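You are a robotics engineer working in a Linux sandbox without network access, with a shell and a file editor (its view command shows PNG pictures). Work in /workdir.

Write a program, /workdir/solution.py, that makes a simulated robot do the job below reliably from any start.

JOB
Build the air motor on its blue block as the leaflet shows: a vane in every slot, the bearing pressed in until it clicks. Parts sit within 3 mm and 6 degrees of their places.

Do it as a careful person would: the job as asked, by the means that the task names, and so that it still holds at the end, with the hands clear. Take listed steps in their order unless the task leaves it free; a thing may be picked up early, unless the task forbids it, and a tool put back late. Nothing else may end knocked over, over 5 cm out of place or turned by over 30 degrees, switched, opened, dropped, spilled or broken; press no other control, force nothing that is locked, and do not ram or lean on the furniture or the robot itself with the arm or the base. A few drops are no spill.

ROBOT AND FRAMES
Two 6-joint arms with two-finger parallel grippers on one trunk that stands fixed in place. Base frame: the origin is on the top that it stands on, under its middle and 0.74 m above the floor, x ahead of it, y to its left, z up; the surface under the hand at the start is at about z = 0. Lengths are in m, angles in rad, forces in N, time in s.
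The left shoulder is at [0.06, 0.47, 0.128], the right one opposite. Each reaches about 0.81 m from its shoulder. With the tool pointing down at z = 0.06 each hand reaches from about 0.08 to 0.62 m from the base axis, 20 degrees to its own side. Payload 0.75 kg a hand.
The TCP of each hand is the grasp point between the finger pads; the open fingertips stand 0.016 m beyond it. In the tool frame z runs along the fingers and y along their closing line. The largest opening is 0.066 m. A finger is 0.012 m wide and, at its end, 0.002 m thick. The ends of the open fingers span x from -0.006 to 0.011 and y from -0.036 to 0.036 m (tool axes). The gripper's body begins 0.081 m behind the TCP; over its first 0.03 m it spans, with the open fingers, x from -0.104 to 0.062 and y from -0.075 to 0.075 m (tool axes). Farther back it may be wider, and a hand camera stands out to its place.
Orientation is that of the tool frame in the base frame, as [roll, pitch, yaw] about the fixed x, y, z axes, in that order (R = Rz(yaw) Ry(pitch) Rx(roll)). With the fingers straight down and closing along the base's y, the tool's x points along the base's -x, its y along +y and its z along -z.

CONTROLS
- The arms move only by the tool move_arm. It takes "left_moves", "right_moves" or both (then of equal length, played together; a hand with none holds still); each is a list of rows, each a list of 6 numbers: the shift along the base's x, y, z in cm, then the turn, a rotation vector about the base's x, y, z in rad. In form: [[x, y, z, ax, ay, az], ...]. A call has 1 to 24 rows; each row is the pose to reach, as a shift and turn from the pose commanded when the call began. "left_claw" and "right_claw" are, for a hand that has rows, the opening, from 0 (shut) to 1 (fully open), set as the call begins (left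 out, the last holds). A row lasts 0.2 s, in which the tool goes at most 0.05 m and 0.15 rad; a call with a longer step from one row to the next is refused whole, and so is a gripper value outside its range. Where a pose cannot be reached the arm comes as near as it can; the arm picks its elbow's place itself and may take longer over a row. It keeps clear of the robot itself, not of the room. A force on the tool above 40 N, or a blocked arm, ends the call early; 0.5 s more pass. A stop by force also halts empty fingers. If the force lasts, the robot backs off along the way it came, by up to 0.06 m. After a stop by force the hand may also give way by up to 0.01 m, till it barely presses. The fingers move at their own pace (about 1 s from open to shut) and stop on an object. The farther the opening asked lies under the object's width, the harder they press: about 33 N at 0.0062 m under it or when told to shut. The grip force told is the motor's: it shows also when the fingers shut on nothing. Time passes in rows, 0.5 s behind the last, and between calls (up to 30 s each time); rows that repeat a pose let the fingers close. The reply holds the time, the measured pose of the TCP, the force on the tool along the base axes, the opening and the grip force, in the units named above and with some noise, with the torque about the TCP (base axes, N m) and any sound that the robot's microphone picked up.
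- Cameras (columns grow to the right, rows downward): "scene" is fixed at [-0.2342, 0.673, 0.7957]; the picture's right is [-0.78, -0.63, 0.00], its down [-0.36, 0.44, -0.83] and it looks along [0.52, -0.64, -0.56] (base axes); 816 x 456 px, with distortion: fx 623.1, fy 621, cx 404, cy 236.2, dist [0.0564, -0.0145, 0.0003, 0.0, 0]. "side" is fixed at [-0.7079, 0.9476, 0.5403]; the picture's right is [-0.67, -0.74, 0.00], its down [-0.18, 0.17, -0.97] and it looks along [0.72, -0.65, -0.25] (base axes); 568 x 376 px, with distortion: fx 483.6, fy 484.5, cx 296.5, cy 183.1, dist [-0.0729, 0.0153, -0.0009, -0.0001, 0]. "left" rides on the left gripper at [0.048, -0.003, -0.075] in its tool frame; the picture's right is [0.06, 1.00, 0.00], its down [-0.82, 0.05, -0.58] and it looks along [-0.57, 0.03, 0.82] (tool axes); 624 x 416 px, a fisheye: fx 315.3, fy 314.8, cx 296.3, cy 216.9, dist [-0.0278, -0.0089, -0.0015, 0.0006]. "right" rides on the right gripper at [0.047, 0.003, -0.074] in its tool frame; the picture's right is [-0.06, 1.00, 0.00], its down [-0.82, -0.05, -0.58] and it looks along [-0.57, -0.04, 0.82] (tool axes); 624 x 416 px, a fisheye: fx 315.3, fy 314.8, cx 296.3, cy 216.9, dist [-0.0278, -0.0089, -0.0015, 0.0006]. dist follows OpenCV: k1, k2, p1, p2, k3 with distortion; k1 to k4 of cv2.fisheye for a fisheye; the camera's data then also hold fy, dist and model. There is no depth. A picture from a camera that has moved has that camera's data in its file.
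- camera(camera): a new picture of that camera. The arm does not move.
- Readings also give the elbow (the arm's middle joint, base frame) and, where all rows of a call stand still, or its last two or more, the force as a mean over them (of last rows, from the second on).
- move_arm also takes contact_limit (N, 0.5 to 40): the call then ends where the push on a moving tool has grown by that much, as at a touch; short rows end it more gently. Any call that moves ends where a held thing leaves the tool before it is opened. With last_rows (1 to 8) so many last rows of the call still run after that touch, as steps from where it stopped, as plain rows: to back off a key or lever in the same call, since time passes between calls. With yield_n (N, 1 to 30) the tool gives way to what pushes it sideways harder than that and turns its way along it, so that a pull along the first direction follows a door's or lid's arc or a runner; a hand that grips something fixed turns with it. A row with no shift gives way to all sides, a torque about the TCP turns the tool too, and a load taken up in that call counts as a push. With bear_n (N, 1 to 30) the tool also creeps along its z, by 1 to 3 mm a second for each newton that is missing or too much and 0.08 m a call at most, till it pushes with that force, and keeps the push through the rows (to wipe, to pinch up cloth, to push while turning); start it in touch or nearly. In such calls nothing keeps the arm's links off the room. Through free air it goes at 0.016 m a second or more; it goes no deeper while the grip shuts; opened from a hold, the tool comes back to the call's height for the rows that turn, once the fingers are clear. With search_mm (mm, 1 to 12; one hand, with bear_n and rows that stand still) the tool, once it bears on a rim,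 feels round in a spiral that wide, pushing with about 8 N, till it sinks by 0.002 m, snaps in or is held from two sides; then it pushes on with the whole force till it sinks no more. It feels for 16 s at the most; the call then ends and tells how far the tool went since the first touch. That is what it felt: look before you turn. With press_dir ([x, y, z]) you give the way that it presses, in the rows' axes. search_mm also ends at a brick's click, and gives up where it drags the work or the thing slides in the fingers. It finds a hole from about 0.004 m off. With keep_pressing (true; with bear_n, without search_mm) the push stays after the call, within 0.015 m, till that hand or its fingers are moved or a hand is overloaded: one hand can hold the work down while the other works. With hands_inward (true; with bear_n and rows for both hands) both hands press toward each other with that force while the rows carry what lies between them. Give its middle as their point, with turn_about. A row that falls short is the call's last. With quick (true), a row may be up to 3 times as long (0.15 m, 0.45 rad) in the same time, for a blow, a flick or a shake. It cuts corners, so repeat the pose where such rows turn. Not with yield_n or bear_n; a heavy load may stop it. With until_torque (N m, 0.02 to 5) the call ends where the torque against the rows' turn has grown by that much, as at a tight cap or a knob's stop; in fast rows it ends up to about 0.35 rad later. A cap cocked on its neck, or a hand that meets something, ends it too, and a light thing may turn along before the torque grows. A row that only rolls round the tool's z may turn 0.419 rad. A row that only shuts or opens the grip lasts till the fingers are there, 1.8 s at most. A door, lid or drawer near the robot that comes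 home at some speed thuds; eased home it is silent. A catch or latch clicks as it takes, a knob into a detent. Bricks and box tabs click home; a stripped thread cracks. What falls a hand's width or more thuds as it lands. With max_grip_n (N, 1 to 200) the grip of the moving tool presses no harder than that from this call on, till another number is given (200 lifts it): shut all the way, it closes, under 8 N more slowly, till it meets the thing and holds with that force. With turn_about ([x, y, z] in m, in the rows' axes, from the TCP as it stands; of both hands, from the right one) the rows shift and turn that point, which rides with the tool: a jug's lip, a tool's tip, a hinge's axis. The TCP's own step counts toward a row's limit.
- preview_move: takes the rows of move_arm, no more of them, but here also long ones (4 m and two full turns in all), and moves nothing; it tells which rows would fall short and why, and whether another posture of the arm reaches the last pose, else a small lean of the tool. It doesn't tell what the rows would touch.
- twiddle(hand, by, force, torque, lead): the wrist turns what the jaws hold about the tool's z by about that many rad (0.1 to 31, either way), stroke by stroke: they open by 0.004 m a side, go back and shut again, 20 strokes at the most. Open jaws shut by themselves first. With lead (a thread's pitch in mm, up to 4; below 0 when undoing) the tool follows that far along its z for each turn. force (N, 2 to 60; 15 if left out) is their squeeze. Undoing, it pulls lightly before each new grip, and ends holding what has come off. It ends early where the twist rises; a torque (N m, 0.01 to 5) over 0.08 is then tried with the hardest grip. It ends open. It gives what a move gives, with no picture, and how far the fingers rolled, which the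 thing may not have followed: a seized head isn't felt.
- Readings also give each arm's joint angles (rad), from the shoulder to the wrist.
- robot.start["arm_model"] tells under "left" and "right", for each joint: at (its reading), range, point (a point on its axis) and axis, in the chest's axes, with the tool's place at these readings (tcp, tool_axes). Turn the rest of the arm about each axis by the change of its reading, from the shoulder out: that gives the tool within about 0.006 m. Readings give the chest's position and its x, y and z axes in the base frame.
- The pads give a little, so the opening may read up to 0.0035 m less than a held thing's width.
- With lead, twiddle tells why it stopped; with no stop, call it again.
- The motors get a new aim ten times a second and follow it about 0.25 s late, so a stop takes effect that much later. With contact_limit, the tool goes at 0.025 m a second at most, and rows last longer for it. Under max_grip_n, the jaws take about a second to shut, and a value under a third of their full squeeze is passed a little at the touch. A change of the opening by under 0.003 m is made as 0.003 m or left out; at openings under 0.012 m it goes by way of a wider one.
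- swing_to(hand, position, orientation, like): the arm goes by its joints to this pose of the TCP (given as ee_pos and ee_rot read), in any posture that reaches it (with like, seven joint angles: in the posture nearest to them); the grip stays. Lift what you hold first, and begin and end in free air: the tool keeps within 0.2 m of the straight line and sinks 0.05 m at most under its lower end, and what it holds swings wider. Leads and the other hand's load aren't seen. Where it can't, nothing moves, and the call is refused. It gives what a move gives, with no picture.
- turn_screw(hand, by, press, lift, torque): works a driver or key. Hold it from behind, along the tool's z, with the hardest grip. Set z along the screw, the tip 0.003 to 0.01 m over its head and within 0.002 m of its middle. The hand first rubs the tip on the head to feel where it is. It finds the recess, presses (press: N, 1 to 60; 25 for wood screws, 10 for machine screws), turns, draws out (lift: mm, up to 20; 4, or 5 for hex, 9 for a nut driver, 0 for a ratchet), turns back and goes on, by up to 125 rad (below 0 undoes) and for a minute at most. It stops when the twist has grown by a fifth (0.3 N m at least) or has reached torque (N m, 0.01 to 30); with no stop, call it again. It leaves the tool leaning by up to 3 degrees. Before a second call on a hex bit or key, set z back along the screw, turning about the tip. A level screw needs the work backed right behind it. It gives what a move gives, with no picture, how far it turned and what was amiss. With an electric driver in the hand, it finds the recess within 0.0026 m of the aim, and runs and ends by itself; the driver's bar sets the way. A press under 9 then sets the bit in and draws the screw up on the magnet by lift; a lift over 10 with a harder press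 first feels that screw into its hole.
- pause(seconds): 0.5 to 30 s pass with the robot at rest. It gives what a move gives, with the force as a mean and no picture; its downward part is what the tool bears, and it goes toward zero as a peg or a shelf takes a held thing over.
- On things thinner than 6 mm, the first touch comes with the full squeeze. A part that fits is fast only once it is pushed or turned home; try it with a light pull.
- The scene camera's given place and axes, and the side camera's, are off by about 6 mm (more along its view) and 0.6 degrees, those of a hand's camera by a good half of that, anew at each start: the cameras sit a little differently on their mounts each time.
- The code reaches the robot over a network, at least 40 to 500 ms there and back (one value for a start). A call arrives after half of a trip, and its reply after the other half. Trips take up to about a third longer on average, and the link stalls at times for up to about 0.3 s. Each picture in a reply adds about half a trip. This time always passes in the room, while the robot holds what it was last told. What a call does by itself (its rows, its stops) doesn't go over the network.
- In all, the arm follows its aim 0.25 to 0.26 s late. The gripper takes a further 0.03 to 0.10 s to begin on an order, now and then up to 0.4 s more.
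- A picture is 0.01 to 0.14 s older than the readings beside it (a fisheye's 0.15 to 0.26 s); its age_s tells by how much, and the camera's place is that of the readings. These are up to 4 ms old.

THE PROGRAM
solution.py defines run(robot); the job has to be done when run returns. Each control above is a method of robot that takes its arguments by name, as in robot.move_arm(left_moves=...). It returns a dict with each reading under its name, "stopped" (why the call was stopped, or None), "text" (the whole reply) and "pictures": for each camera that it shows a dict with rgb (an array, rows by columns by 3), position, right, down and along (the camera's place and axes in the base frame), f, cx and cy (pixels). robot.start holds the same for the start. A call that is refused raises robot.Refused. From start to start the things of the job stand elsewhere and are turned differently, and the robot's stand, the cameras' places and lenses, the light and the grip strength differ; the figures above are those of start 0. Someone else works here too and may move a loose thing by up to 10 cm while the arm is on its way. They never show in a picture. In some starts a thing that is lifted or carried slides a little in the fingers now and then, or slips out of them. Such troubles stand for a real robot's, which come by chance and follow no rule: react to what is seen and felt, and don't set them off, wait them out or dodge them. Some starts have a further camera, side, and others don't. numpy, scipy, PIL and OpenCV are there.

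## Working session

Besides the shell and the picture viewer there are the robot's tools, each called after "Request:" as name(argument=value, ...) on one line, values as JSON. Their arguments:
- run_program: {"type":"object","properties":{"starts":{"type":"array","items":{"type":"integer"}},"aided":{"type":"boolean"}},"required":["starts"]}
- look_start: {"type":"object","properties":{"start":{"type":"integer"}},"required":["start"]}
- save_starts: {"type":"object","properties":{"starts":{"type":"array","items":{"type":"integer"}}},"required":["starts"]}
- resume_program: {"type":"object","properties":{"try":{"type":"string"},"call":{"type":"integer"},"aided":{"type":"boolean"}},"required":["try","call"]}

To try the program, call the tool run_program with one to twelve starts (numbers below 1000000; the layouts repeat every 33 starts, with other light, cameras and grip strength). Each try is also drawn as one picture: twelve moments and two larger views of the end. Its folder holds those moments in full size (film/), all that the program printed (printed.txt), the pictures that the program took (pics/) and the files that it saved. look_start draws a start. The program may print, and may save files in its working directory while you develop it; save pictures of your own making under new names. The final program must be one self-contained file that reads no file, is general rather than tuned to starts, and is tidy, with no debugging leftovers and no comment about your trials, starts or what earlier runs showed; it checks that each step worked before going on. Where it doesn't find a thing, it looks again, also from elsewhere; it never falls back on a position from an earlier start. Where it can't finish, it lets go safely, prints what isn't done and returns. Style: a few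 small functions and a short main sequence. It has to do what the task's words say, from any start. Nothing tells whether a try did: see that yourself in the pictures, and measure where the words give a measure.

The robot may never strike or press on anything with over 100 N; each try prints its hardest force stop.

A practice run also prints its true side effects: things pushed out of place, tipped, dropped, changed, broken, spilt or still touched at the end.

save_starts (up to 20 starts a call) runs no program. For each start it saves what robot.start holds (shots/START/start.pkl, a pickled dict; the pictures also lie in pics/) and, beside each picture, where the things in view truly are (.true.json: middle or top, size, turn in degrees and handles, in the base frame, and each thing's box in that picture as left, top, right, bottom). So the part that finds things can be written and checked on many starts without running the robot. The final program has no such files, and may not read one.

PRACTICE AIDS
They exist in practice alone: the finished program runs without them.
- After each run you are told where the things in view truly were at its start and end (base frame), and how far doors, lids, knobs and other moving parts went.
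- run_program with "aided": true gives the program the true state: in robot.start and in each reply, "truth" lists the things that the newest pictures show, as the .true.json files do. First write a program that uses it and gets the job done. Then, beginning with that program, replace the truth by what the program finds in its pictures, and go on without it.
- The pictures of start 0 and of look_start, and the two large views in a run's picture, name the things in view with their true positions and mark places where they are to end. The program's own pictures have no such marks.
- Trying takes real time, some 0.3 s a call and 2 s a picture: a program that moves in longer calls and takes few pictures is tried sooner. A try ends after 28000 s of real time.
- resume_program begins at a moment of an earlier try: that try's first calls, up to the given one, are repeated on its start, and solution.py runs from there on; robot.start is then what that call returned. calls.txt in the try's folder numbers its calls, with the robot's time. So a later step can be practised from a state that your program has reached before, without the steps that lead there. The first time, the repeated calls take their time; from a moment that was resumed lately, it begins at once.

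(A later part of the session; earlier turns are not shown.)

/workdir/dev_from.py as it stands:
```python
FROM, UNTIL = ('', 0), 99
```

```bash
cd /workdir; ls; wc -l src/*; cat build.sh from.sh
```

```text
base.py
build.sh
cal.pkl
core.py
dbg.py
dev_creep.py
dev_drag.py
dev_from.py
dev_hooks.py
dev_lost.py
dev_prev.py
dev_prev2.py
dev_prev3.py
dev_rep.py
dev_run1.py
dev_run2.py
dev_run3.py
dev_run4.py
dev_turn.py
dev_uns.py
dev_x.py
dry.py
final_v17a.py
from.sh
land.npy
lay.py
lg.sh
lib.py
mont.py
old
ov.py
ovs.py
p1.py
p10a.py
p10b.py
p13a.py
p13b.py
p13c.py
p13d.py
p13e.py
p13f.py
p13g.py
p13h.py
p14a.py
p14b.py
p14c.py
p14d.py
p15a.py
p15b.py
p15c.py
p15d.py
p15e.py
p15f.py
p15g.py
p16a.py
p16b.py
p17a.py
p17b.py
p17c.py
p17d.py
p18a.py
p18b.py
p2.py
p3.py
p4.py
p5.py
p6.py
p8a.py
p8b.py
p8c.py
p8d.py
p8e.py
p8f.py
pics
plot.py
raw.py
runs
shots
sm.sh
sm2.sh
solution.py
src
src_ctx10
src_ctx11
src_ctx12
src_ctx13
src_ctx14
src_ctx15
src_ctx16
src_ctx17
src_ctx4
src_ctx5
src_ctx6
src_ctx7
src_ctx8
src_ctx9
start0
sub.py
t10.py
t100.py
t101.py
t11.py
t12.py
t13.py
t14.py
t15.py
t16.py
t17.py
t18.py
t19.py
t20.py
t21.py
t22.py
t23.py
t24.py
t25.py
t26.py
t27.py
t28.py
t29.py
t30.py
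t31.py
t32.py
t33.py
t40.py
t41.py
t42.py
t43.py
t44.py
t45.py
t46.py
t47.py
t48.py
t48b.py
t49.py
t50.py
t51.py
t52.py
t53.py
t54.py
t55.py
t56.py
t57.py
t58.py
t60.py
t61.py
t62.py
t63.py
t64.py
t65.py
t66.py
t70.py
t71.py
t72.py
t73.py
t74.py
t75.py
t76.py
t80.py
t81.py
t82.py
t83.py
t90.py
t91.py
t92.py
t93.py
t94.py
t95.py
t96.py
t97.py
t98.py
t99.py
v
  116 src/a_geometry.py
  130 src/b_pictures.py
  312 src/c_outlines.py
  292 src/d_arm.py
  305 src/e_finding.py
  763 src/f_steps.py
 1918 total
#!/bin/bash
# build.sh [dev files...]: concatenates src/ (+ dev files) into solution.py; with no dev files, lines ending in #D are left out
cd /workdir
if [ $# -eq 0 ]; then cat src/*.py | grep -v '#D$' > solution.py; else cat src/*.py "$@" > solution.py; fi
python -c "import ast;ast.parse(open('solution.py').read())"
#!/bin/bash
# from.sh RUN STEP [UNTIL]: dev build that resumes from checkpoint sSTEP of RUN ('' 0 = from the beginning)
cd /workdir; echo "FROM, UNTIL = ('$1', $2), ${3:-99}" > dev_from.py; ./build.sh dev_hooks.py dev_from.py
if [ -n "$1" ]; then ls -d runs/$1*; grep -h "CHECKPOINT s$2 " runs/$1*/log.txt | sed 's/.*CHECK/CHECK/'; fi
```

```bash
cd /workdir; cat src/a_geometry.py src/b_pictures.py
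```

```text
"""Builds the air motor on its blue block: pin and cylinder, rotor, six vanes, front plate, bearing."""
import re
from contextlib import suppress
from functools import partial
from itertools import product, takewhile
from operator import itemgetter

import cv2
import numpy as np
from scipy.linalg import block_diag
from scipy.spatial import KDTree
from scipy.spatial.transform import Rotation

MM = 1e-3
TURN = 2 * np.pi
first = itemgetter(0)


class Trouble(Exception):
    """A step could not be finished."""


class OutOfReach(Trouble):
    """No grip takes a part from where it stands to its place."""


class Slid(Trouble):
    """The held part has moved far in the fingers."""


# ---------------------------------------------------------------- poses

def pose(shift=(0, 0, 0), turn=(0, 0, 0)):
    """Homogeneous matrix from a shift and a rotation vector."""
    T = np.eye(4)
    T[:3, :3] = cv2.Rodrigues(np.array(turn, float))[0]
    T[:3, 3] = shift
    return T


def flat(x, y, yaw, z=0.0):
    return pose((x, y, z), (0, 0, yaw))


def up(height):
    return pose((0, 0, height))


def spin(yaw):
    return pose(turn=(0, 0, yaw))


def inverse(T):
    U = np.eye(4)
    U[:3, :3] = T[:3, :3].T
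    U[:3, 3] = -T[:3, 3] @ T[:3, :3]
    return U


def apply(T, points):
    return np.asarray(points, float) @ T[:3, :3].T + T[:3, 3]


def turn_of(T):
    return Rotation.from_matrix(T[:3, :3]).as_rotvec()


def yaw_of(T):
    return np.arctan2(T[1, 0] - T[0, 1], T[0, 0] + T[1, 1])


def tilt_of(T):
    return np.arccos(np.clip(T[2, 2], -1, 1))


def bearing_of(vector):
    return np.arctan2(vector[1], vector[0])


def wrap(angle, period=TURN):
    return (angle + period / 2) % period - period / 2


def pointing_down(yaw, lean=0.0):
    """Tool orientation whose camera looks towards yaw; the fingers lean that way by lean."""
    return spin(yaw) @ pose(turn=(0, np.pi - lean, 0))


# ---------------------------------------------------------------- arm geometry

UPPER_ARM, FOREARM, HAND = np.array([0.06, 0, 0.3]), 0.3, 0.2
LOWEST = np.array([-3.0, -1.25, 0.25, -2.9, 0.2, -2.95])
HIGHEST = np.array([3.0, 1.19, 3.0, 2.9, 2.14, 2.95])


def tool_at(shoulder, q):
    """TCP pose for the six joint angles."""
    upper = pose(shoulder, (0, 0, q[0])) @ pose(turn=(0, q[1], 0))
    wrist = upper @ pose(UPPER_ARM, (0, q[2], 0)) @ pose((0, 0, FOREARM), (0, 0, q[3])) @ pose(turn=(0, q[4], 0))
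    return wrist @ pose((0, 0, HAND), (0, 0, q[5]))


def joints_for(shoulder, T):
    """Joint angles (elbow up) for a TCP pose; NaN where it is out of reach."""
    w = T[:3, 3] - HAND * T[:3, 2] - shoulder
    d, upper = np.linalg.norm(w), np.linalg.norm(UPPER_ARM)
    if not 0.02 < d < upper + FOREARM + 0.002:
        return np.full(6, np.nan)
    d = min(d, upper + FOREARM - 1e-6)
    waist, slope = bearing_of(w), np.arctan2(np.hypot(w[0], w[1]), w[2])
    lift = slope - np.arccos((upper ** 2 + d * d - FOREARM ** 2) / (2 * upper * d)) - np.arctan2(*UPPER_ARM[::2])
    fore = slope + np.arccos((FOREARM ** 2 + d * d - upper ** 2) / (2 * FOREARM * d))
    M = (spin(waist) @ pose(turn=(0, fore, 0))).T @ T
    return np.array([waist, lift, fore - lift, bearing_of(M[:, 2]), tilt_of(M), np.arctan2(M[2, 1], -M[2, 0])])


# ---------------------------------------------------------------- pictures

class Picture:
    def __init__(self, data):
        self.rgb = np.asarray(data['rgb']).astype(np.float32)
        self.eye = pose(data['position'])
        self.eye[:3, :3] = Rotation.from_matrix(np.array([data[k] for k in ('right', 'down', 'along')]).T).as_matrix()
        self.focal = np.array([data['f'], data.get('fy', data['f'])])
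        self.middle = np.array([data['cx'], data['cy']])
        self.dist = np.append(data.get('dist', []), np.zeros(5))
        self.fisheye = data.get('model') == 'fisheye'
        self.mask = np.zeros(self.rgb.shape[:2], np.float32)
        self.mask[3:-3, 3:-3] = 1
        if self.fisheye:
            v, u = np.indices(self.mask.shape)
            self.mask[np.hypot(u - self.middle[0], v - self.middle[1]) > self.focal[0]] = 0

    def pixels(self, X):
        """Pixels of points given in the camera's frame."""
        k = self.dist
        if self.fisheye:
            r = np.hypot(X[..., 0], X[..., 1]) + 1e-12
            t = np.minimum(np.arctan2(r, X[..., 2]), 1.4)
            gain = t * np.polyval([k[3], k[2], k[1], k[0], 1], t * t) / r
            return X[..., :2] * gain[..., None] * self.focal + self.middle
        xy = np.clip(X[..., :2] / np.maximum(X[..., 2:], 1e-3), -1.2, 1.2)
        gain = np.polyval([k[4], k[1], k[0], 1], np.sum(xy * xy, -1))
        return xy * gain[..., None] * self.focal + self.middle

    def sample(self, image, uv):
        uv = uv.astype(np.float32)
        return cv2.remap(image, uv[..., 0], uv[..., 1], cv2.INTER_LINEAR, borderMode=cv2.BORDER_CONSTANT)

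    def cover(self, X):
        """Masks the picture from a finger's outline down to the lower edge."""
        uv = self.pixels(X)
        polygon = np.vstack([uv, [uv[-1, 0], 999], [uv[0, 0], 999]]).round().astype(np.int32)
        cv2.fillPoly(self.mask, [polygon], 0)
        cv2.polylines(self.mask, [polygon], False, 0, 5)

    def blank(self, points):
        """Masks the part of the picture that these points of the room span."""
        uv = self.pixels(apply(inverse(self.eye), points)).round().astype(np.int32)
        cv2.fillConvexPoly(self.mask, cv2.convexHull(uv), 0)

    def edges(self, outline, reach):
        """The strongest fitting edge within reach pixels across each point of an outline in the camera's frame."""
        uv = self.pixels(outline[:, :3])
        along = self.pixels(outline[:, :3] + 1e-4 * outline[:, 3:6]) - uv
        along /= np.linalg.norm(along, axis=-1, keepdims=True) + 1e-12
        normal = along[:, ::-1] * [-1, 1]
        steps = np.arange(-reach - 2.5, reach + 2.51, 0.5)
        grid = uv[:, None] + steps[:, None] * normal[:, None]
        profile = sum(self.sample(self.rgb, grid + k * along[:, None]) for k in (-1, 0, 1)) / 3
        kernel = np.arange(-2, 2.1, 0.5)
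        kernel = -kernel * np.exp(-kernel ** 2)
        fall = np.lib.stride_tricks.sliding_window_view(profile, 9, axis=1) @ (2 * kernel / np.abs(kernel).sum())
        free = self.sample(self.mask, grid[:, 4:-4]) > 0.99
        strength, steps = contrast(fall, outline[:, None, 6:]), steps[4:-4]
        a, b, c = strength[:, :-2], strength[:, 1:-1], strength[:, 2:]
        peaks = np.sqrt(np.maximum(b - 3, 0)) * (b >= a) * (b > c) * free[:, 1:-1]
        best = np.arange(len(uv)), np.argmax(peaks * np.exp(-0.5 * (steps[1:-1] / reach) ** 2), 1)
        a, b, c = a[best], b[best], c[best]
        offset = steps[best[1] + 1] + 0.25 * np.clip((a - c) / np.minimum(a - 2 * b + c, -1e-6), -1, 1)
        return uv + offset[:, None] * normal, normal, free[:, len(steps) // 2], np.minimum(peaks[best] ** 2 / 15, 1)


def contrast(fall, colours):
    """How far a colour falls: along the given weights, or in any way where these are zero."""
    grey = fall.mean(-1)
    anyway = np.sqrt(grey ** 2 + 2 * np.sum((fall - grey[..., None]) ** 2, -1))
    return np.where(np.any(colours != 0, -1), np.sum(fall * colours, -1), anyway)


def in_sight(points, eye, drums):
    """Which points an eye sees past upright drums (radius, low, high in mm)."""
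    ray, clear = eye - points, np.ones(len(points), bool)
    for radius, low, high in (np.reshape(drums, (-1, 3)) + [-0.4, 0.4, -0.4]) * MM:
        enters, leaves = np.clip(np.sort((np.array([[low], [high]]) - points[:, 2]) / (ray[:, 2] + 1e-12), 0), 0, 1)
        nearest = np.clip(-np.sum(points[:, :2] * ray[:, :2], 1) / (np.sum(ray[:, :2] ** 2, 1) + 1e-12), enters, leaves)
        clear &= (enters == leaves) | (np.linalg.norm(points[:, :2] + nearest[:, None] * ray[:, :2], axis=1) > radius)
    return clear


def visible_outlines(things, frames):
    """Each thing's outline in its own frame, without what the others hide of it."""
    outlines = []
    for thing, frame in zip(things, frames):
        outline = thing.outline(inverse(frame)[:3, 3] / MM)
        for other, back in zip(things, map(inverse, frames)):
            if other is not thing:
                points = apply(back @ frame, outline[:, :3])
                outline = outline[(points[:, 2] > other.deck * MM) & in_sight(points, back[:3, 3], other.drums)]
        outlines.append(outline)
    return outlines


def adjust(picture, things, frames, cov, reaches):
    """Fits x, with prior covariance cov, so that the things' outlines at frames(x) lie on the picture's edges.

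    Each outline may also look a little thicker or thinner than it is.
    Returns x, its covariance, and for each thing how many outline points are in view, how many fit,
    and how clearly its level edges show, which are the ones that tell of a slide in the fingers.
    """
    n, count = len(cov), len(things)
    root, z = np.linalg.cholesky(cov) @ np.eye(n, n + count), np.zeros(n + count)
    for reach in reaches:
        outlines = visible_outlines(things, frames(root @ z))
        owner = np.repeat(np.arange(count), [len(outline) for outline in outlines])
        found, normal, seen, strength = picture.edges(np.vstack(list(map(placed, frames(root @ z), outlines))), reach)

        def misses(y):
            points = np.vstack([apply(T, outline[:, :3]) for T, outline in zip(frames(root @ y), outlines)])
            return np.sum((picture.pixels(points) - found) * normal, 1) + 0.25 * y[n + owner]

        before = misses(z)
        J = np.stack([(misses(z + d) - before) / 1e-3 for d in 1e-3 * np.eye(len(z))], 1)
        step = np.zeros(len(z))
        for scale in reach / np.array([2, 3, 4, 4]):
            weight = (seen & (strength > 0)) / (1 + ((before + J @ step) / scale) ** 2) ** 2 / scale ** 2
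            H = (J.T * weight) @ J + np.eye(len(z))
            step = -np.linalg.solve(H, (J.T * weight) @ before + z)
        z = z + step
    fits, level = seen & (strength > 0) & (np.abs(misses(z)) < 1), normal[:, 1] ** 2
    counts = [(int(seen[own].sum()), int(fits[own].sum()),
               (fits * strength)[own] @ level[own] / (seen[own] @ level[own] + 4))
              for own in owner == np.arange(count)[:, None]]
    return root @ z, root @ np.linalg.inv(H) @ root.T, counts
```

```bash
cd /workdir; cat src/c_outlines.py
```

```text
# ---------------------------------------------------------------- outlines (sizes in mm)

ANY, BRIGHT = np.zeros(3), np.ones(3) / 3
BLUE, RED, BRASS, BROWN = np.array([[-1, 0, 1], [1, -0.5, -0.5], [0.6, 0, -1.2], [1, -1.4, 0]])
STEEL = np.array([0, 0, 1.0])
ROTOR_DRUMS = ((19.3, 12, 56), (6, 0, 82))
HOLDER_SLOTS = 36 * (np.arange(6) - 2.5)
VANE_PLACES = [flat(x * MM, 0, np.pi / 2, 0.006) for x in HOLDER_SLOTS]


def curve(points, tangents, colour):
    """Outline rows: point, tangent, and the colour that falls from the tangent's left to its right."""
    return np.hstack([points * MM, np.broadcast_to(tangents, points.shape), np.broadcast_to(colour, points.shape)])


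def arc(middle, radius, colour, n, start=0.0, end=TURN):
    a = start + (end - start) * (np.arange(n) + 0.5) / n
    out = np.stack([np.cos(a), np.sin(a), 0 * a], 1)
    return curve(np.array(middle) + radius * out, np.cross([0, 0, 1], out), colour)


def line(a, b, colour, n):
    a, b = np.array(a, float), np.array(b, float)
    return curve(a + (b - a) * (np.arange(n)[:, None] + 0.5) / n, (b - a) / np.linalg.norm(b - a), colour)


def oblong(x, y, z, colour, spacing, fewest=1):
    corners = np.array([(x, -y, z), (x, y, z), (-x, y, z), (-x, -y, z), (x, -y, z)])
    return np.vstack([line(a, b, colour, max(fewest, int(np.linalg.norm(b - a) / spacing)))
                      for a, b in zip(corners, corners[1:])])


def flanks(eye, radius, low, high, colour, n, foot=0):
    """The two lines where an eye sees the side of an upright round bar end, and foot points of its lower rim."""
    half = np.arccos(min(radius / (np.hypot(eye[0], eye[1]) + 1e-9), 1))
    ends = bearing_of(eye) + np.array([-half, half])
    (x0, x1), (y0, y1) = radius * np.cos(ends), radius * np.sin(ends)
    rows = np.vstack([line((x1, y1, low), (x1, y1, high), colour, n), line((x0, y0, high), (x0, y0, low), colour, n),
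                      arc((0, 0, low), radius, colour, foot, *ends)])
    return rows if half > 0.3 else rows[:0]


def box_rim(eye, half, colour, spacing):
    """The rim of a box that stands on the origin, as an eye sees it."""
    half, middle = np.array(half), np.array([0, 0, half[2]])
    faces = np.vstack([np.eye(3), -np.eye(3)])
    facing = faces @ (eye - middle) > np.tile(half, 2)
    rows = []
    for front in faces[facing]:
        for back in faces[~facing]:
            along, centre = np.cross(front, back) * half, middle + (front + back) * half
            if along.any():
                rows.append(line(centre - along, centre + along, colour, max(int(2 * np.abs(along).max() / spacing), 6)))
    return np.vstack(rows)


def placed(T, outline):
    return np.hstack([apply(T, outline[:, :3]), outline[:, 3:6] @ T[:3, :3].T, outline[:, 6:]])


def seen_through(outline, eye, middle, radius):
    """What an eye sees of an outline through a level, round opening above it."""
    points = outline[:, :3] / MM
    crossings = points + (eye - points) * (middle[2] - points[:, 2:]) / (eye[2] - points[:, 2:])
    return outline[np.linalg.norm(crossings - middle, axis=1) < radius]


def block_outline(eye):
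    rim = arc((0, 0, 31.55), 28.66, [1, 0, 0], 50)
    return np.vstack([oblong(60, 55, 34, BLUE, 5), seen_through(rim, eye, (0, 0, 34), 31.3),
                      arc((0, 0, 31.55), 6.3, -BRIGHT, 16), arc((0, 24.7, 31.55), 2.17, -BRIGHT, 10)])


def pin_hole(z):
    """Both rims of the chamfer; either may show more clearly."""
    return np.vstack([arc((0, 24.7, z), radius, -BRIGHT, 9) for radius in (2.22, 2.85)])


def cylinder_outline(eye):
    bottom = seen_through(arc((0, -2.95, 0), 23.4, ANY, 30), eye, (0, -2.95, 45), 22)
    return np.vstack([arc((0, 0, 45), 28.9, ANY, 50), arc((0, -2.95, 45), 23.7, ANY, 30), bottom,
                      pin_hole(45), flanks(eye, 29, 0, 45, ANY, 8, 16)])


def rotor_face(rim):
    sector = np.vstack([line((8.7, 2.2, 56), (18.4, 2.2, 56), BRIGHT, 4), line((18.4, -2.2, 56), (8.7, -2.2, 56), BRIGHT, 4),
                        arc((0, 0, 56), 19.35, rim, 5, 0.2, TURN / 6 - 0.2)])
    return np.vstack([placed(spin(k * TURN / 6), sector) for k in range(6)])


def rotor_outline(eye):
    outline = np.vstack([rotor_face(ANY), arc((0, 0, 83), 4.9, ANY, 14), flanks(eye, 6, 59, 80, ANY, 6),
                         flanks(eye, 19.6, 12.3, 55, ANY, 6, 20)])
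    return outline[in_sight(outline[:, :3], eye * MM, ROTOR_DRUMS)]


def lying_rotor_outline(eye):
    near = bearing_of(eye)
    outline = np.vstack([flanks(eye, 19.8, 14, 54, ANY, 7), flanks(eye, 6, 60, 81, ANY, 9),
                         *[arc((0, 0, z), radius, ANY, n, near - 1.3, near + 1.3)
                           for z, radius, n in ((12.3, 19.7, 15), (55.8, 19.7, 15), (82.7, 5.2, 6))]])
    return outline[in_sight(outline[:, :3], eye * MM, ROTOR_DRUMS)]


def lying_rotor_pattern():
    shaft = placed(flat(0.028, 0, 0), oblong(13.5, 5.5, 22, BLUE, 2.5))
    body = placed(flat(-0.0075, 0, 0), oblong(22, 17, 30, BLUE, 4))
    return [shaft[shaft[:, 0] > 0.015], body[(body[:, 0] < 0.014) | (np.abs(body[:, 1]) > 0.007)]]


def lying_cylinder_outline(eye):
    near = bearing_of(eye)
    ends = [arc((0, 0, z), 28.9, ANY, 24, near - 1.35, near + 1.35) for z in (0, 45) if (eye[2] - z) * (z - 1) < 0]
    faces = [arc((0, 0, z), 28.9, ANY, 24, near + 1.45, near + TURN - 1.45) for z in (0, 45) if (eye[2] - z) * (z - 1) >= 0]
    return np.vstack([flanks(eye, 29, 1, 44, ANY, 16), *ends, *faces])


def plate_outline(eye):
    return np.vstack([arc((0, 0, 11.6), 28.9, ANY, 50), arc((0, 0, 11.6), 14.5, -BRIGHT, 30),
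                      arc((0, 0, 6.1), 6.47, ANY, 14), pin_hole(12), flanks(eye, 29, 0.5, 11, ANY, 1, 18)])


def bearing_outline(eye):
    return np.vstack([arc((0, 0, 8), 11.5, RED, 36), arc((0, 0, 8), 8.23, -RED, 26), arc((0, 0, 8), 6.42, ANY, 16)])


def pin_outline(eye):
    near, far = bearing_of(eye), bearing_of(-eye)
    return np.vstack([arc((0, 0, 0.2), 1.6, ANY, 7, near - 1, near + 1), flanks(eye, 2, 1, 20, ANY, 7),
                      arc((0, 0, 68), 1.6, BRASS, 7, far - 1, far + 1), flanks(eye, 2, 21, 67, BRASS, 17)])


def vane_outline(eye):
    return box_rim(eye, (5.5, 1.5, 22), BROWN, 2.2)


def pin_stand_outline(eye):
    return np.vstack([oblong(65, 32, 19, -BLUE, 5), arc((-30, 0, 19), 6.4, -BRIGHT, 16)])


def vane_holder_outline(eye):
    near = [(x, np.copysign(1, eye[0] - x)) for x in HOLDER_SLOTS]
    slots = [line((x + 2.45 * side, -6 * side, 18), (x + 2.45 * side, 6 * side, 18), -BRIGHT, 4) for x, side in near]
    return np.vstack([oblong(112, 23, 18, -BLUE, 6, 16), *slots])


def finger_edges(opening, sign):
    """Corners along one finger's silhouette in the hand camera, in the tool frame."""
    corners = np.array([(-31.9, 8.5, -69.4), (-16.64, 4.21, -27.05), (-1.36, -0.08, 15.27), (8.56, 0.33, 16.43),
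                        (14.77, 15.39, -15.99), (21, 30.5, -48.4)])
    return (corners + [0, opening / MM / 2, 0]) * [1, sign, 1]


def fingers_outline(opening):
    return np.vstack([line(*finger_edges(opening, sign)[k:k + 2], sign * BRIGHT, n)
                      for sign in (1, -1) for k, n in ((1, 16), (2, 6), (3, 16))])


def leaflet_rows(half, shares, n):
    """Level lines across the leaflet at some shares of its height."""
    return np.vstack([line((-half, 153 * k - 96, 262 * k), (half, 153 * k - 96, 262 * k), ANY, n) for k in shares])


def leaflet_outline(eye):
    return leaflet_rows(210, np.linspace(0, 1, 16), 22)


# ---------------------------------------------------------------- the things

TRUNK = np.vstack([arc((-0.33 * np.clip(z - 90, 0, 480), 0, z), 54 if z < 60 else 30 if z < 100 else 22,
                       ANY, 24 if z < 100 else 12) for z in range(10, 700, 20)])[:, :3]
TIPS = pose((0.0036, 0, 0.012))
PIN_PLACE, PIN_HOME = pose((0.038, 0, 0.005)), pose((0, 0.0247, 0.0153))
SIXTH = TURN / 6
SLOTS, ALL_ROUND = np.arange(6) * SIXTH, np.arange(24) * TURN / 24
ROUND_SIDES = [spin(yaw) for yaw in ALL_ROUND]
FLAT_SIDES = [flat(x, 0, yaw) for x in (0.003, -0.003) for yaw in (0, np.pi)]
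LYING = np.array([1, 1, 0.1, 1, 1, 20]) * MM
SLIDING = np.array([1.2, 0.3, 2.5, 15, 70, 25]) * MM
STANDING = np.array([0.4, 0.4, 0.3, 30, 30, 0]) * MM


class Thing:
    """Something seen by its outline. Its pose counts from its parent: the table (None), a hand or another thing.

    drums are its solid round parts (radius, low, high), and deck hides what sticks in it below that height.
    pattern holds the level edges to search for, at the given turns and step.
    mark is a hole (middle, radius) that tells how it is turned, among the multiples of an angle.
    size is a part's width between the fingers, its height, the height at which it is held and the opening to take it with.
    fallen lists how it may lie other than upright.
    """

    play = LYING

    def __init__(self, name, outline, drums=(), deck=-np.inf, pattern=(), turns=(0,), step=0.002, mark=None,
                 size=(0, 0, 0, 0)):
        self.name, self.outline, self.drums, self.deck = name, outline, drums, deck
        self.pattern, self.turns, self.step, self.mark, self.fallen = pattern, turns, step, mark, []
        self.width, self.height, self.hold, self.opening = np.array(size) * MM
        self.sides = ROUND_SIDES if drums else FLAT_SIDES
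        self.put(None, None, np.zeros(6))

    def put(self, parent, at, spread):
        self.parent, self.at, self.cov = parent, at, np.diag(np.square(spread) + 1e-12)
        self.seen, self.fitting, self.clarity, self.found = 0, 0, 0, False
        return self

    def doubt(self, share):
        self.cov = self.cov + np.diag(np.square(share * (SLIDING if self.held else self.play)))

    def shifted(self, x):
        """Held things slide and turn about the fingertips, others about their own origin."""
        change = pose(x[:3], x[3:])
        return TIPS @ change @ inverse(TIPS) @ self.at if self.held else self.at @ change

    @property
    def held(self):
        return isinstance(self.parent, Arm)

    @property
    def lying(self):
        return self.parent in self.fallen

    @property
    def base(self):
        """The thing that stands on the table and carries this one."""
        return self.parent.base if isinstance(self.parent, Thing) else self

    @property
    def known(self):
        return self.base.at is not None

    @property
    def pose(self):
        return self.at if self.parent is None else self.parent.pose @ self.at

    @property
    def points(self):
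        rims = [arc((0, 0, z), radius, ANY, 16) for radius, low, high in self.drums for z in (high, (low + high) / 2)]
        return apply(self.pose, np.vstack([self.outline(np.array([200, 100, 300])), *rims])[:, :3])

    @property
    def share(self):
        return self.fitting / (self.seen + 4)


class Fallen(Thing):
    """The look of a part that has tipped over by an angle, with its foot at a place. Its flat pattern tips with it."""

    def __init__(self, name, outline, foot, angle, pattern):
        self.laid = pose(np.array(foot) * MM, (0, angle, 0))
        if angle < np.pi / 2:
            self.play, pattern = np.array([2, 2, 5, 1, 100, 100]) * MM, [placed(self.laid, np.vstack(pattern))]
            pattern[0][:, 2] = pattern[0][:, 2].round(2)
        super().__init__(name, partial(self.tipped, outline), pattern=pattern, turns=np.arange(0, TURN, 0.15))

    def tipped(self, outline, eye):
        return placed(self.laid, outline(apply(inverse(self.laid), eye * MM) / MM))


class Bench:
    """The two arms and what is known of the things on the table."""

    def __init__(self, robot):
        self.robot, self.arms = robot, [Arm(robot, side, self) for side in ('right', 'left')]
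        self.leaflet = Thing('leaflet', leaflet_outline, turns=np.arange(-2.1, -1, 0.04))
        self.block = Thing('block', block_outline, deck=33, turns=np.arange(0, np.pi, 0.06), step=0.003,
                           pattern=[oblong(60, 55, 34, BLUE, 8), arc((0, 0, 32), 29, -BLUE, 30)],
                           mark=((0, 24.7, 31.5), 2.2, np.pi / 2), size=(120, 34, 0, 0))
        self.holder = Thing('vane holder', vane_holder_outline, deck=19, turns=np.arange(0, np.pi, 0.04), step=0.003,
                            pattern=[oblong(112, 23, 18, -BLUE, 8, 12)], size=(46, 18, 11, 60))
        self.stand = Thing('pin stand', pin_stand_outline, deck=20, turns=np.arange(0, np.pi, 0.06), step=0.003,
                           pattern=[oblong(65, 32, 19, -BLUE, 7)], mark=((-30, 0, 19), 6.4, np.pi))
        self.cylinder = Thing('cylinder', cylinder_outline, [(29, 0, 45)], turns=np.arange(8) * TURN / 8, pattern=[
            arc((0, 0, 45), 29, -BRIGHT, 30), arc((0, 0, 0), 29, -BRIGHT, 30), arc((0, 0, 45), 29, BLUE, 24),
            arc((0, -3, 45), 23.5, -BLUE, 24)], mark=((0, 24.7, 45), 2.2, 0.01), size=(58, 45, 30, 66))
        self.plate = Thing('front plate', plate_outline, [(28.7, 0, 12)], step=0.0015, pattern=[
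            arc((0, 0, 12), 29, BLUE, 40), arc((0, 0, 12), 29, BRIGHT, 30), arc((0, 0, 6), 6.5, -BRIGHT, 12)],
            mark=((0, 24.7, 12), 2.2, 0.01), size=(57.5, 12, 6.5, 66))
        self.rotor = Thing('rotor', rotor_outline, ROTOR_DRUMS, turns=np.arange(8) * TURN / 48, step=0.0015,
                           pattern=[rotor_face(STEEL), arc((0, 0, 56), 19.5, BLUE, 24)], size=(12, 83, 70, 34))
        self.rotor.fallen = [Fallen('lying rotor', lying_rotor_outline, (-41.5, 0, 20), np.pi / 2, lying_rotor_pattern())]
        self.cylinder.fallen = [Fallen('lying cylinder', lying_cylinder_outline, (-22.5, 0, 29), np.pi / 2, [
            oblong(x, y, 29, -BRIGHT, 5) for x, y in ((23, 29), (27, 32))])]
        self.plate.fallen = [Fallen('leaning plate', plate_outline, (0, 0, z), angle, [
            arc((0, 0, 12), 29, BRIGHT, 30), arc((0, 0, 12), 14.5, -BRIGHT, 14), arc((0, 0, 6), 6.5, -BRIGHT, 14)])
            for z, angle in ((54, 0.8), (18, 0.7), (10, 0.35))]
        self.bearing = Thing('bearing', bearing_outline, [(13.8, 0, 8)], step=0.0012, size=(28, 8, 6, 46),
                             pattern=[arc((0, 0, 8), 11.8, RED, 30), arc((0, 0, 8), 7.8, -RED, 20)])
        self.loose = [self.block, self.holder, self.stand, self.cylinder, self.plate, self.rotor, self.bearing]
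        self.pin = Thing('pin', pin_outline, [(2, 0, 68)], size=(4, 68, 27, 24))
        self.pin.put(self.stand, PIN_PLACE, STANDING * 1.5)
        self.vanes = [Thing('vane', vane_outline, size=(3, 44, 40, 20)) for _ in HOLDER_SLOTS]
        for vane, place in zip(self.vanes, VANE_PLACES):
            vane.put(self.holder, place, STANDING + LYING * [0.4, 0.4, 0, 0, 0, 2])
        self.things, self.stack = [self.leaflet, *self.loose, self.pin, *self.vanes], [self.block]
        self.movable, self.active = [self.holder, self.cylinder, self.plate, self.bearing], None

    @property
    def carried(self):
        return [thing for thing in self.things if thing.held]

    def nearest(self, point):
        """The arm that carries something, or else the one nearest to a point."""
        return min([part.parent for part in self.carried] or self.arms, key=lambda arm: np.linalg.norm(arm.shoulder - point))

    def obstacles(self, but=None):
        """Points on the robot's trunk and on the known things that are not in a hand, but for one and what it bears."""
        return np.vstack([TRUNK, *[thing.points for thing in self.things
                                   if thing.known and not thing.held and but not in (thing, thing.base)]])
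```

```bash
cd /workdir; cat src/d_arm.py
```

```text
# ---------------------------------------------------------------- the arms

WIDE, NEAR, FINE = (30, 20, 12, 8, 4, 2.5, 2.5), (10, 6, 4, 2.5, 2.5), (5, 3, 2.5)
OPEN = 0.066
FRICTION, LAG = np.array([[3, 15, 10, 3, 5, 5], [0, -2, 14, 0, 0, 0]]) * 1e-3
STIFFNESS = np.array([45, 230, 230, 20, 45, 10])
GENTLY = np.array([0.3, 0.7, 0.7, 0.3, 0.7, 0.3])
CRUISING, LEVELS = 0.2, np.arange(0.05, 0.36, 0.03)
BODY = np.array([[(-24, -80, -120), (28, 80, -76)], [(-115, -22, -170), (0, 22, -76)], [(-40, -40, -240), (40, 40, -76)],
                 [(30, -30, -150), (67, 30, -62)]]) * MM


def gap_to_hand(points, shut, opened, load):
    """The least distance of points in the tool frame from a load's boxes and from the gripper between two openings."""
    points = np.column_stack([points[:, 0], np.abs(points[:, 1]), points[:, 2]])
    rise = np.clip(0.016 - points[:, 2:], 0, 0.08)
    finger = ([-0.0014, shut / 2, -0.076] + rise * [-0.36, 0, 0],
              [0.0086, opened / 2 + 0.002, 0.016] + rise * [0.19, 0.45, 0])
    return min(np.linalg.norm(points - np.clip(points, *box), axis=1).min(initial=0.05) for box in (finger, *BODY, *load))


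def rows_between(a, b):
    """How many rows it takes from one posture to another at an easy pace."""
    poses = [tool_at(np.zeros(3), q) for q in np.linspace(a, b, 5)]
    steps = [inverse(T) @ U for T, U in zip(poses, poses[1:])]
    most = max(max(np.linalg.norm(step[:3, 3]) / 0.036, np.linalg.norm(turn_of(step)) / 0.13) for step in steps)
    return max(4 * most, abs(a[2] - b[2]) / 0.18)


def drawn_in(q):
    return np.array([q[0], -0.35, 1.95, 0, 1.55, q[5]])


def path_through(*corners):
    """Postures a row apart."""
    return [q for a, b in zip(corners, corners[1:]) for q in np.linspace(a, b, 3 + int(rows_between(a, b)))]


class Arm:
    """One arm with its camera. It learns how the true hand differs from the readings and from the commands."""

    def __init__(self, robot, side, bench):
        self.robot, self.side, self.bench, self.reply = robot, side, bench, robot.start
        self.shoulder = np.add(robot.start['chest position'], robot.start['arm_model'][side]['point'][1])
        self.command = self.reading
        self.mount = inverse(self.reading) @ Picture(robot.start['pictures'][side]).eye
        self.errors, self.slack = np.zeros(14), np.zeros(6)
        self.aim, self.lag, self.way = self.joints, LAG, np.zeros(6)
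        self.parked, self.mishaps = False, []

    @property
    def reading(self):
        T = pose(self.reply[self.side + '_ee_pos'])
        T[:3, :3] = Rotation.from_euler('xyz', self.reply[self.side + '_ee_rot']).as_matrix()
        return T

    @property
    def joints(self):
        return joints_for(self.shoulder, self.reading)

    @property
    def opening(self):
        return self.reply[self.side + '_gripper_width']

    @property
    def push(self):
        return self.reply[self.side + '_ft_force'][2]

    @property
    def pose(self):
        return self.hand_at(self.joints + self.slack, self.errors)

    def hand_at(self, q, errors):
        """True hand pose for joint readings; errors are six joint offsets, two sags and the camera's seat."""
        sag = [0, errors[6] * np.sin(q[1] + 0.2), errors[7] * np.sin(q[1] + q[2]), 0, 0, 0]
        return tool_at(self.shoulder, q + errors[:6] + sag)

    def readings_for(self, T):
        q = joints_for(self.shoulder, T)
        return q - self.errors[:6] - [0, self.errors[6] * np.sin(q[1] + 0.2), self.errors[7] * np.sin(q[1] + q[2]), 0, 0, 0]

    def eye_at(self, hand, errors):
        return hand @ self.mount @ pose(errors[8:11], errors[11:14])

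    # seeing

    def picture(self, fingers_hidden=True):
        picture = Picture(self.robot.camera(camera=self.side)['pictures'][self.side])
        picture.eye = self.eye_at(self.pose, self.errors)
        for sign in (1, -1) if fingers_hidden else ():
            corners = finger_edges(self.opening, sign) + np.outer([2, 2, 1, 0, 0, 0], [0, sign, 0])
            rim = np.vstack([line(a, b, ANY, 8) for a, b in zip(corners, corners[1:])])[:, :3]
            picture.cover(apply(inverse(picture.eye) @ self.pose, rim))
        return picture

    def frames(self, things, errors, slack, shifts):
        """The things in the camera's frame, for a guess at all that is unknown."""
        world = {self: self.hand_at(self.joints + slack, errors)}
        for thing, shift in zip(things, np.reshape(shifts, (-1, 6))):
            base = np.eye(4) if thing.parent is None else world[thing.parent] if thing.parent in world else thing.parent.pose
            world[thing] = base @ thing.shifted(shift)
        camera = inverse(self.eye_at(world[self], errors))
        return [camera @ world[thing] for thing in things]

    def fit(self, picture, things, reaches):
        cov = block_diag(np.eye(6) * 0.002 ** 2, *[thing.cov for thing in things])
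        x, cov, counts = adjust(
            picture, things, lambda x: self.frames(things, self.errors, self.slack + x[:6], x[6:]), cov, reaches)
        for thing, count in zip(things, counts):
            thing.seen, thing.fitting, thing.clarity = count
            thing.found = thing.fitting >= max(0.45 * thing.seen - 4, 4 * thing.held) and np.sum(counts, 0)[1] >= 20
        return x, cov

    def look(self, picture, things, reaches=FINE):
        """Measures the things (parents first) and the hand's own slack in one picture, if the lowest and topmost fit."""
        x, cov = self.fit(picture, things, reaches)
        standing = [thing for thing in things if not thing.held]
        if standing and not (standing[0].found and standing[-1].found):
            return False
        self.slack = self.slack + x[:6]
        picture.eye = self.eye_at(self.pose, self.errors)
        for k, thing in enumerate(things):
            own = slice(6 + 6 * k, 12 + 6 * k)
            thing.at, thing.cov = thing.shifted(x[own]), cov[own, own]
        return True

    # moving

    def rows(self, poses):
        """Poses as rows; a turn that passes half a round counts on."""
        rows = np.array([[*(100 * (T[:3, 3] - self.command[:3, 3])), *turn_of(T @ inverse(self.command))] for T in poses])
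        for before, turn in zip(rows[:, 3:], rows[1:, 3:]):
            if np.linalg.norm(turn - before) > np.pi:
                turn *= 1 - TURN / np.linalg.norm(turn)
        return {self.side + '_moves': rows.tolist()}

    def admits(self, T):
        """Whether a pose is so far from the arm's own base that the robot goes there, with a little to spare."""
        inward = (self.shoulder - T[:3, 3]) * [1, 1, 0]
        if np.linalg.norm(inward) > 0.26:
            return True
        down = [self.over(pose(0.03 * inward) @ T, height) for height in (0.1, -0.003)]
        way = [*np.linspace(drawn_in(self.aim), drawn_in(down[0]), 6), *np.linspace(drawn_in(down[0]), down[0], 4), down[1]]
        return 'fall short' not in self.robot.preview_move(**self.rows([tool_at(self.shoulder, q) for q in way]))['text']

    def send(self, poses, **options):
        """Plays poses as rows; tells whether they ran to their end."""
        try:
            self.reply = self.robot.move_arm(**self.rows(poses), **options)
        except self.robot.Refused as refusal:
            raise Trouble(f'a move was refused: {refusal}')
        self.command = poses[-1]
        stopped = self.reply['stopped'] or np.abs(joints_for(self.shoulder, self.command) - self.joints)[:3].max() > 0.2
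        if stopped and not self.reply['stopped']: print('STOPPED short', joints_for(self.shoulder, self.command), self.joints)  #D
        if stopped or 'bear_n' in options:
            self.take_up()
        return not stopped

    def take_up(self):
        """Reckons the command anew from the readings."""
        self.aim = self.joints + self.slack
        self.command = tool_at(self.shoulder, self.aim + self.way * FRICTION - self.lag)

    def give(self, q):
        """How far each joint gives for a newton from below."""
        heights = np.array([tool_at(self.shoulder, q + turn)[2, 3] for turn in 1e-4 * np.eye(6)])
        return (heights - tool_at(self.shoulder, q)[2, 3]) / 1e-4 / STIFFNESS

    def follow(self, waypoints, load=0, **options):
        """Goes through joint readings; each joint is commanded ahead by as much as friction and a load hold it back.

        A stretched arm goes slowly, as its friction then reads as a large force.
        """
        if np.isnan(waypoints).any():
            raise Trouble('a place is out of reach')
        poses, q, rest = [], joints_for(self.shoulder, self.command), self.aim
        for self.aim in waypoints:
            turning = np.abs(self.aim - rest) > 0.002
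            self.way, rest = np.where(turning, np.sign(self.aim - rest), self.way), np.where(turning, self.aim, rest)
            goal = np.clip(self.aim + self.way * FRICTION - self.lag - load * self.give(self.aim), LOWEST, HIGHEST)
            n = 1 + int(rows_between(q, goal) / np.clip((min(q[2], goal[2]) - 0.55) / 0.6, 0.25, 1))
            poses += [tool_at(self.shoulder, q + (goal - q) * k / n) for k in range(1, n + 1)]
            q = goal
        return all(self.send(poses[k:k + 24], **options) for k in range(0, len(poses), 24))

    def learn(self, gain=1.0):
        """Takes what the joints have fallen short of their aim as the lag to expect."""
        short = np.clip(self.lag + gain * (self.joints + self.slack - self.aim), -0.07, 0.07) - self.lag
        self.aim, self.lag = self.aim + short, self.lag + short

    def grip(self, opening, squeeze=200):
        self.send([self.command] * 2, max_grip_n=squeeze, **{self.side + '_claw': float(np.clip(opening / OPEN, 0, 1))})

    def holds(self, part):
        return max(part.width - 0.003, 0.0009) < self.opening < part.width + 0.002

    def rise(self, height):
        way = [self.over(self.pose, step) for step in np.linspace(0, height, 2 + int(height / 0.007))[1:]]
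        for stretch in np.array_split(way, 1 + (height > 0.05)):
            self.learn(GENTLY)
            self.follow(stretch)

    def over(self, T, height):
        """Joint readings for a pose raised straight up, and from the shoulder once the arm is too stretched for that."""
        for straight in np.linspace(height, 0, 12):
            q = self.readings_for(up(straight) @ T)
            if q[2] > 0.72:
                break
        return q if straight == height else self.above(q, T[2, 3] + height)

    def above(self, q, height):
        """A posture raised till the TCP is at least that high: straight up if it is folded, else from the shoulder."""
        T, folded = self.hand_at(q, self.errors), np.clip(2 * (q[2] - 1.9), 0, 1)
        if folded and height > T[2, 3]:
            q = q + wrap(self.readings_for(up(folded * (height - T[2, 3])) @ T) - self.readings_for(T))
        for _ in range(3):
            tcp = self.hand_at(q, self.errors)[:3, 3]
            q = q - [0, max(height - tcp[2], 0) / max(np.linalg.norm(tcp - self.shoulder), 0.2), 0, 0, 0, 0]
        return q

    def way_down(self, T, height):
        """Joint readings that end at T with every joint last turning its usual way, so that friction repeats."""
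        way = [self.over(T, height * share) for share in (1, 1, 1, 0.85, 0.65, 0.45, 0.28, 0.13, 0)]
        return np.array(way) - np.outer([0, 1, 0.4, 0, 0, 0, 0, 0, 0], [0.009, 0, 0, 0.01, 0, 0.012])

    def clearance(self, q, obstacles, openings=(0, OPEN), load=()):
        """The least distance of the hand and forearm from the obstacles, the table and the arm's own base."""
        hand = self.hand_at(q, self.errors)
        points = np.vstack([apply(inverse(hand), obstacles), apply(inverse(tool_at(self.shoulder, q)), TRUNK)])
        points = points[np.all(np.abs(points + [0.02, 0, 0.07]) < [0.14, 0.13, 0.2], 1)]
        elbow = apply(pose(self.shoulder, (0, 0, q[0])) @ pose(turn=(0, q[1], 0)), UPPER_ARM)
        forearm = apply(hand, [0, 0, -HAND]) - elbow
        along = np.clip((obstacles - elbow) @ forearm / FOREARM ** 2, 0, 1)
        lowest = hand[2, 3] + np.min(BODY * hand[2, :3], axis=1).sum(1).min()
        beside = np.linalg.norm(elbow + along[:, None] * forearm - obstacles, axis=1).min() - 0.04
        x, y, z = (apply(hand, [(0, 0.075, -0.09), (0, -0.075, -0.09)]) - self.shoulder).T
        own_base = np.maximum(np.hypot(x, y) - 0.13, z - 0.025).min()
        return min(gap_to_hand(points, *openings, load), lowest, beside, own_base)

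    def lifted(self, path, room):
        """A path at cruising height, but higher or lower where that gives more room; with its cost in front."""
        grid = [[self.above(q, height) for height in LEVELS] for q in path]
        costs = np.maximum(4 - 100 * np.array([list(map(room, column)) for column in grid]), 0) ** 3
        costs[[0, -1]] = np.cumsum(costs[[0, -1]], 1)
        ways = [(0, [])] * len(LEVELS)
        for column, extra in zip(grid, costs + np.maximum(LEVELS - CRUISING, 60 * (CRUISING - LEVELS))):
            best = [min(ways[max(k - 1, 0):k + 2], key=first) for k in range(len(ways))]
            ways = [(cost + more, way + [q]) for (cost, way), more, q in zip(best, extra, column)]
        return min(ways, key=first)

    def route(self, goal):
        """A way to a posture that keeps clear, swung round at full reach or with the hand drawn in."""
        load = [apply(inverse(self.pose), part.points) for part in self.bench.carried if part.parent is self]
        boxes = [(points.min(0), points.max(0)) for points in load]
        room = partial(self.clearance, obstacles=self.bench.obstacles(), load=boxes)
        direct = [self.above(q, CRUISING) for q in path_through(self.above(self.aim, CRUISING), self.above(goal, CRUISING))]
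        if min(map(room, direct)) > 0.035:
            return direct
        paths = path_through(self.aim, goal), path_through(self.aim, drawn_in(self.aim), drawn_in(goal), goal)
        return min([self.lifted(path, room) for path in paths], key=first)[1]

    def travel(self, T):
        """Goes over everything and comes down to T; the other arm makes way."""
        for other in self.bench.arms:
            if other is not self:
                other.park()
        self.bench.active, way = self, self.way_down(T, 0.025)
        if np.isnan(way).any():
            raise Trouble('a place is out of reach')
        near = np.linalg.norm(self.pose[:2, 3] - T[:2, 3]) < 0.02 and np.abs(way[0] - self.aim)[3:].max() < 0.3
        self.slack, self.lag, self.parked = np.zeros(6), LAG, False
        if not self.follow([*([] if near else self.route(way[0])), *way]):
            raise Trouble('the arm met something on its way')
        self.take_up()

    def park(self):
        if not self.parked:
            goal = np.array([0.45 * np.sign(self.shoulder[1]), -0.5, 1.7, 0, 1.9, 0])
            self.parked = self.follow([*self.route(goal), goal])

    def approach(self, T):
        self.follow(self.way_down(T, 0.018))

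    def straight(self, T, step=0.004, **options):
        """Moves in a straight line from where the hand is aimed to T."""
        start = self.hand_at(self.aim, self.errors)
        shift, turn = T[:3, 3] - start[:3, 3], turn_of(inverse(start) @ T)
        n = 1 + int(max(np.linalg.norm(shift) / step, np.linalg.norm(turn) / (8 * step)))
        return self.follow([self.readings_for(pose(shift * s) @ start @ pose(turn=turn * s))
                            for s in np.arange(1, n + 1) / n], **options)
```

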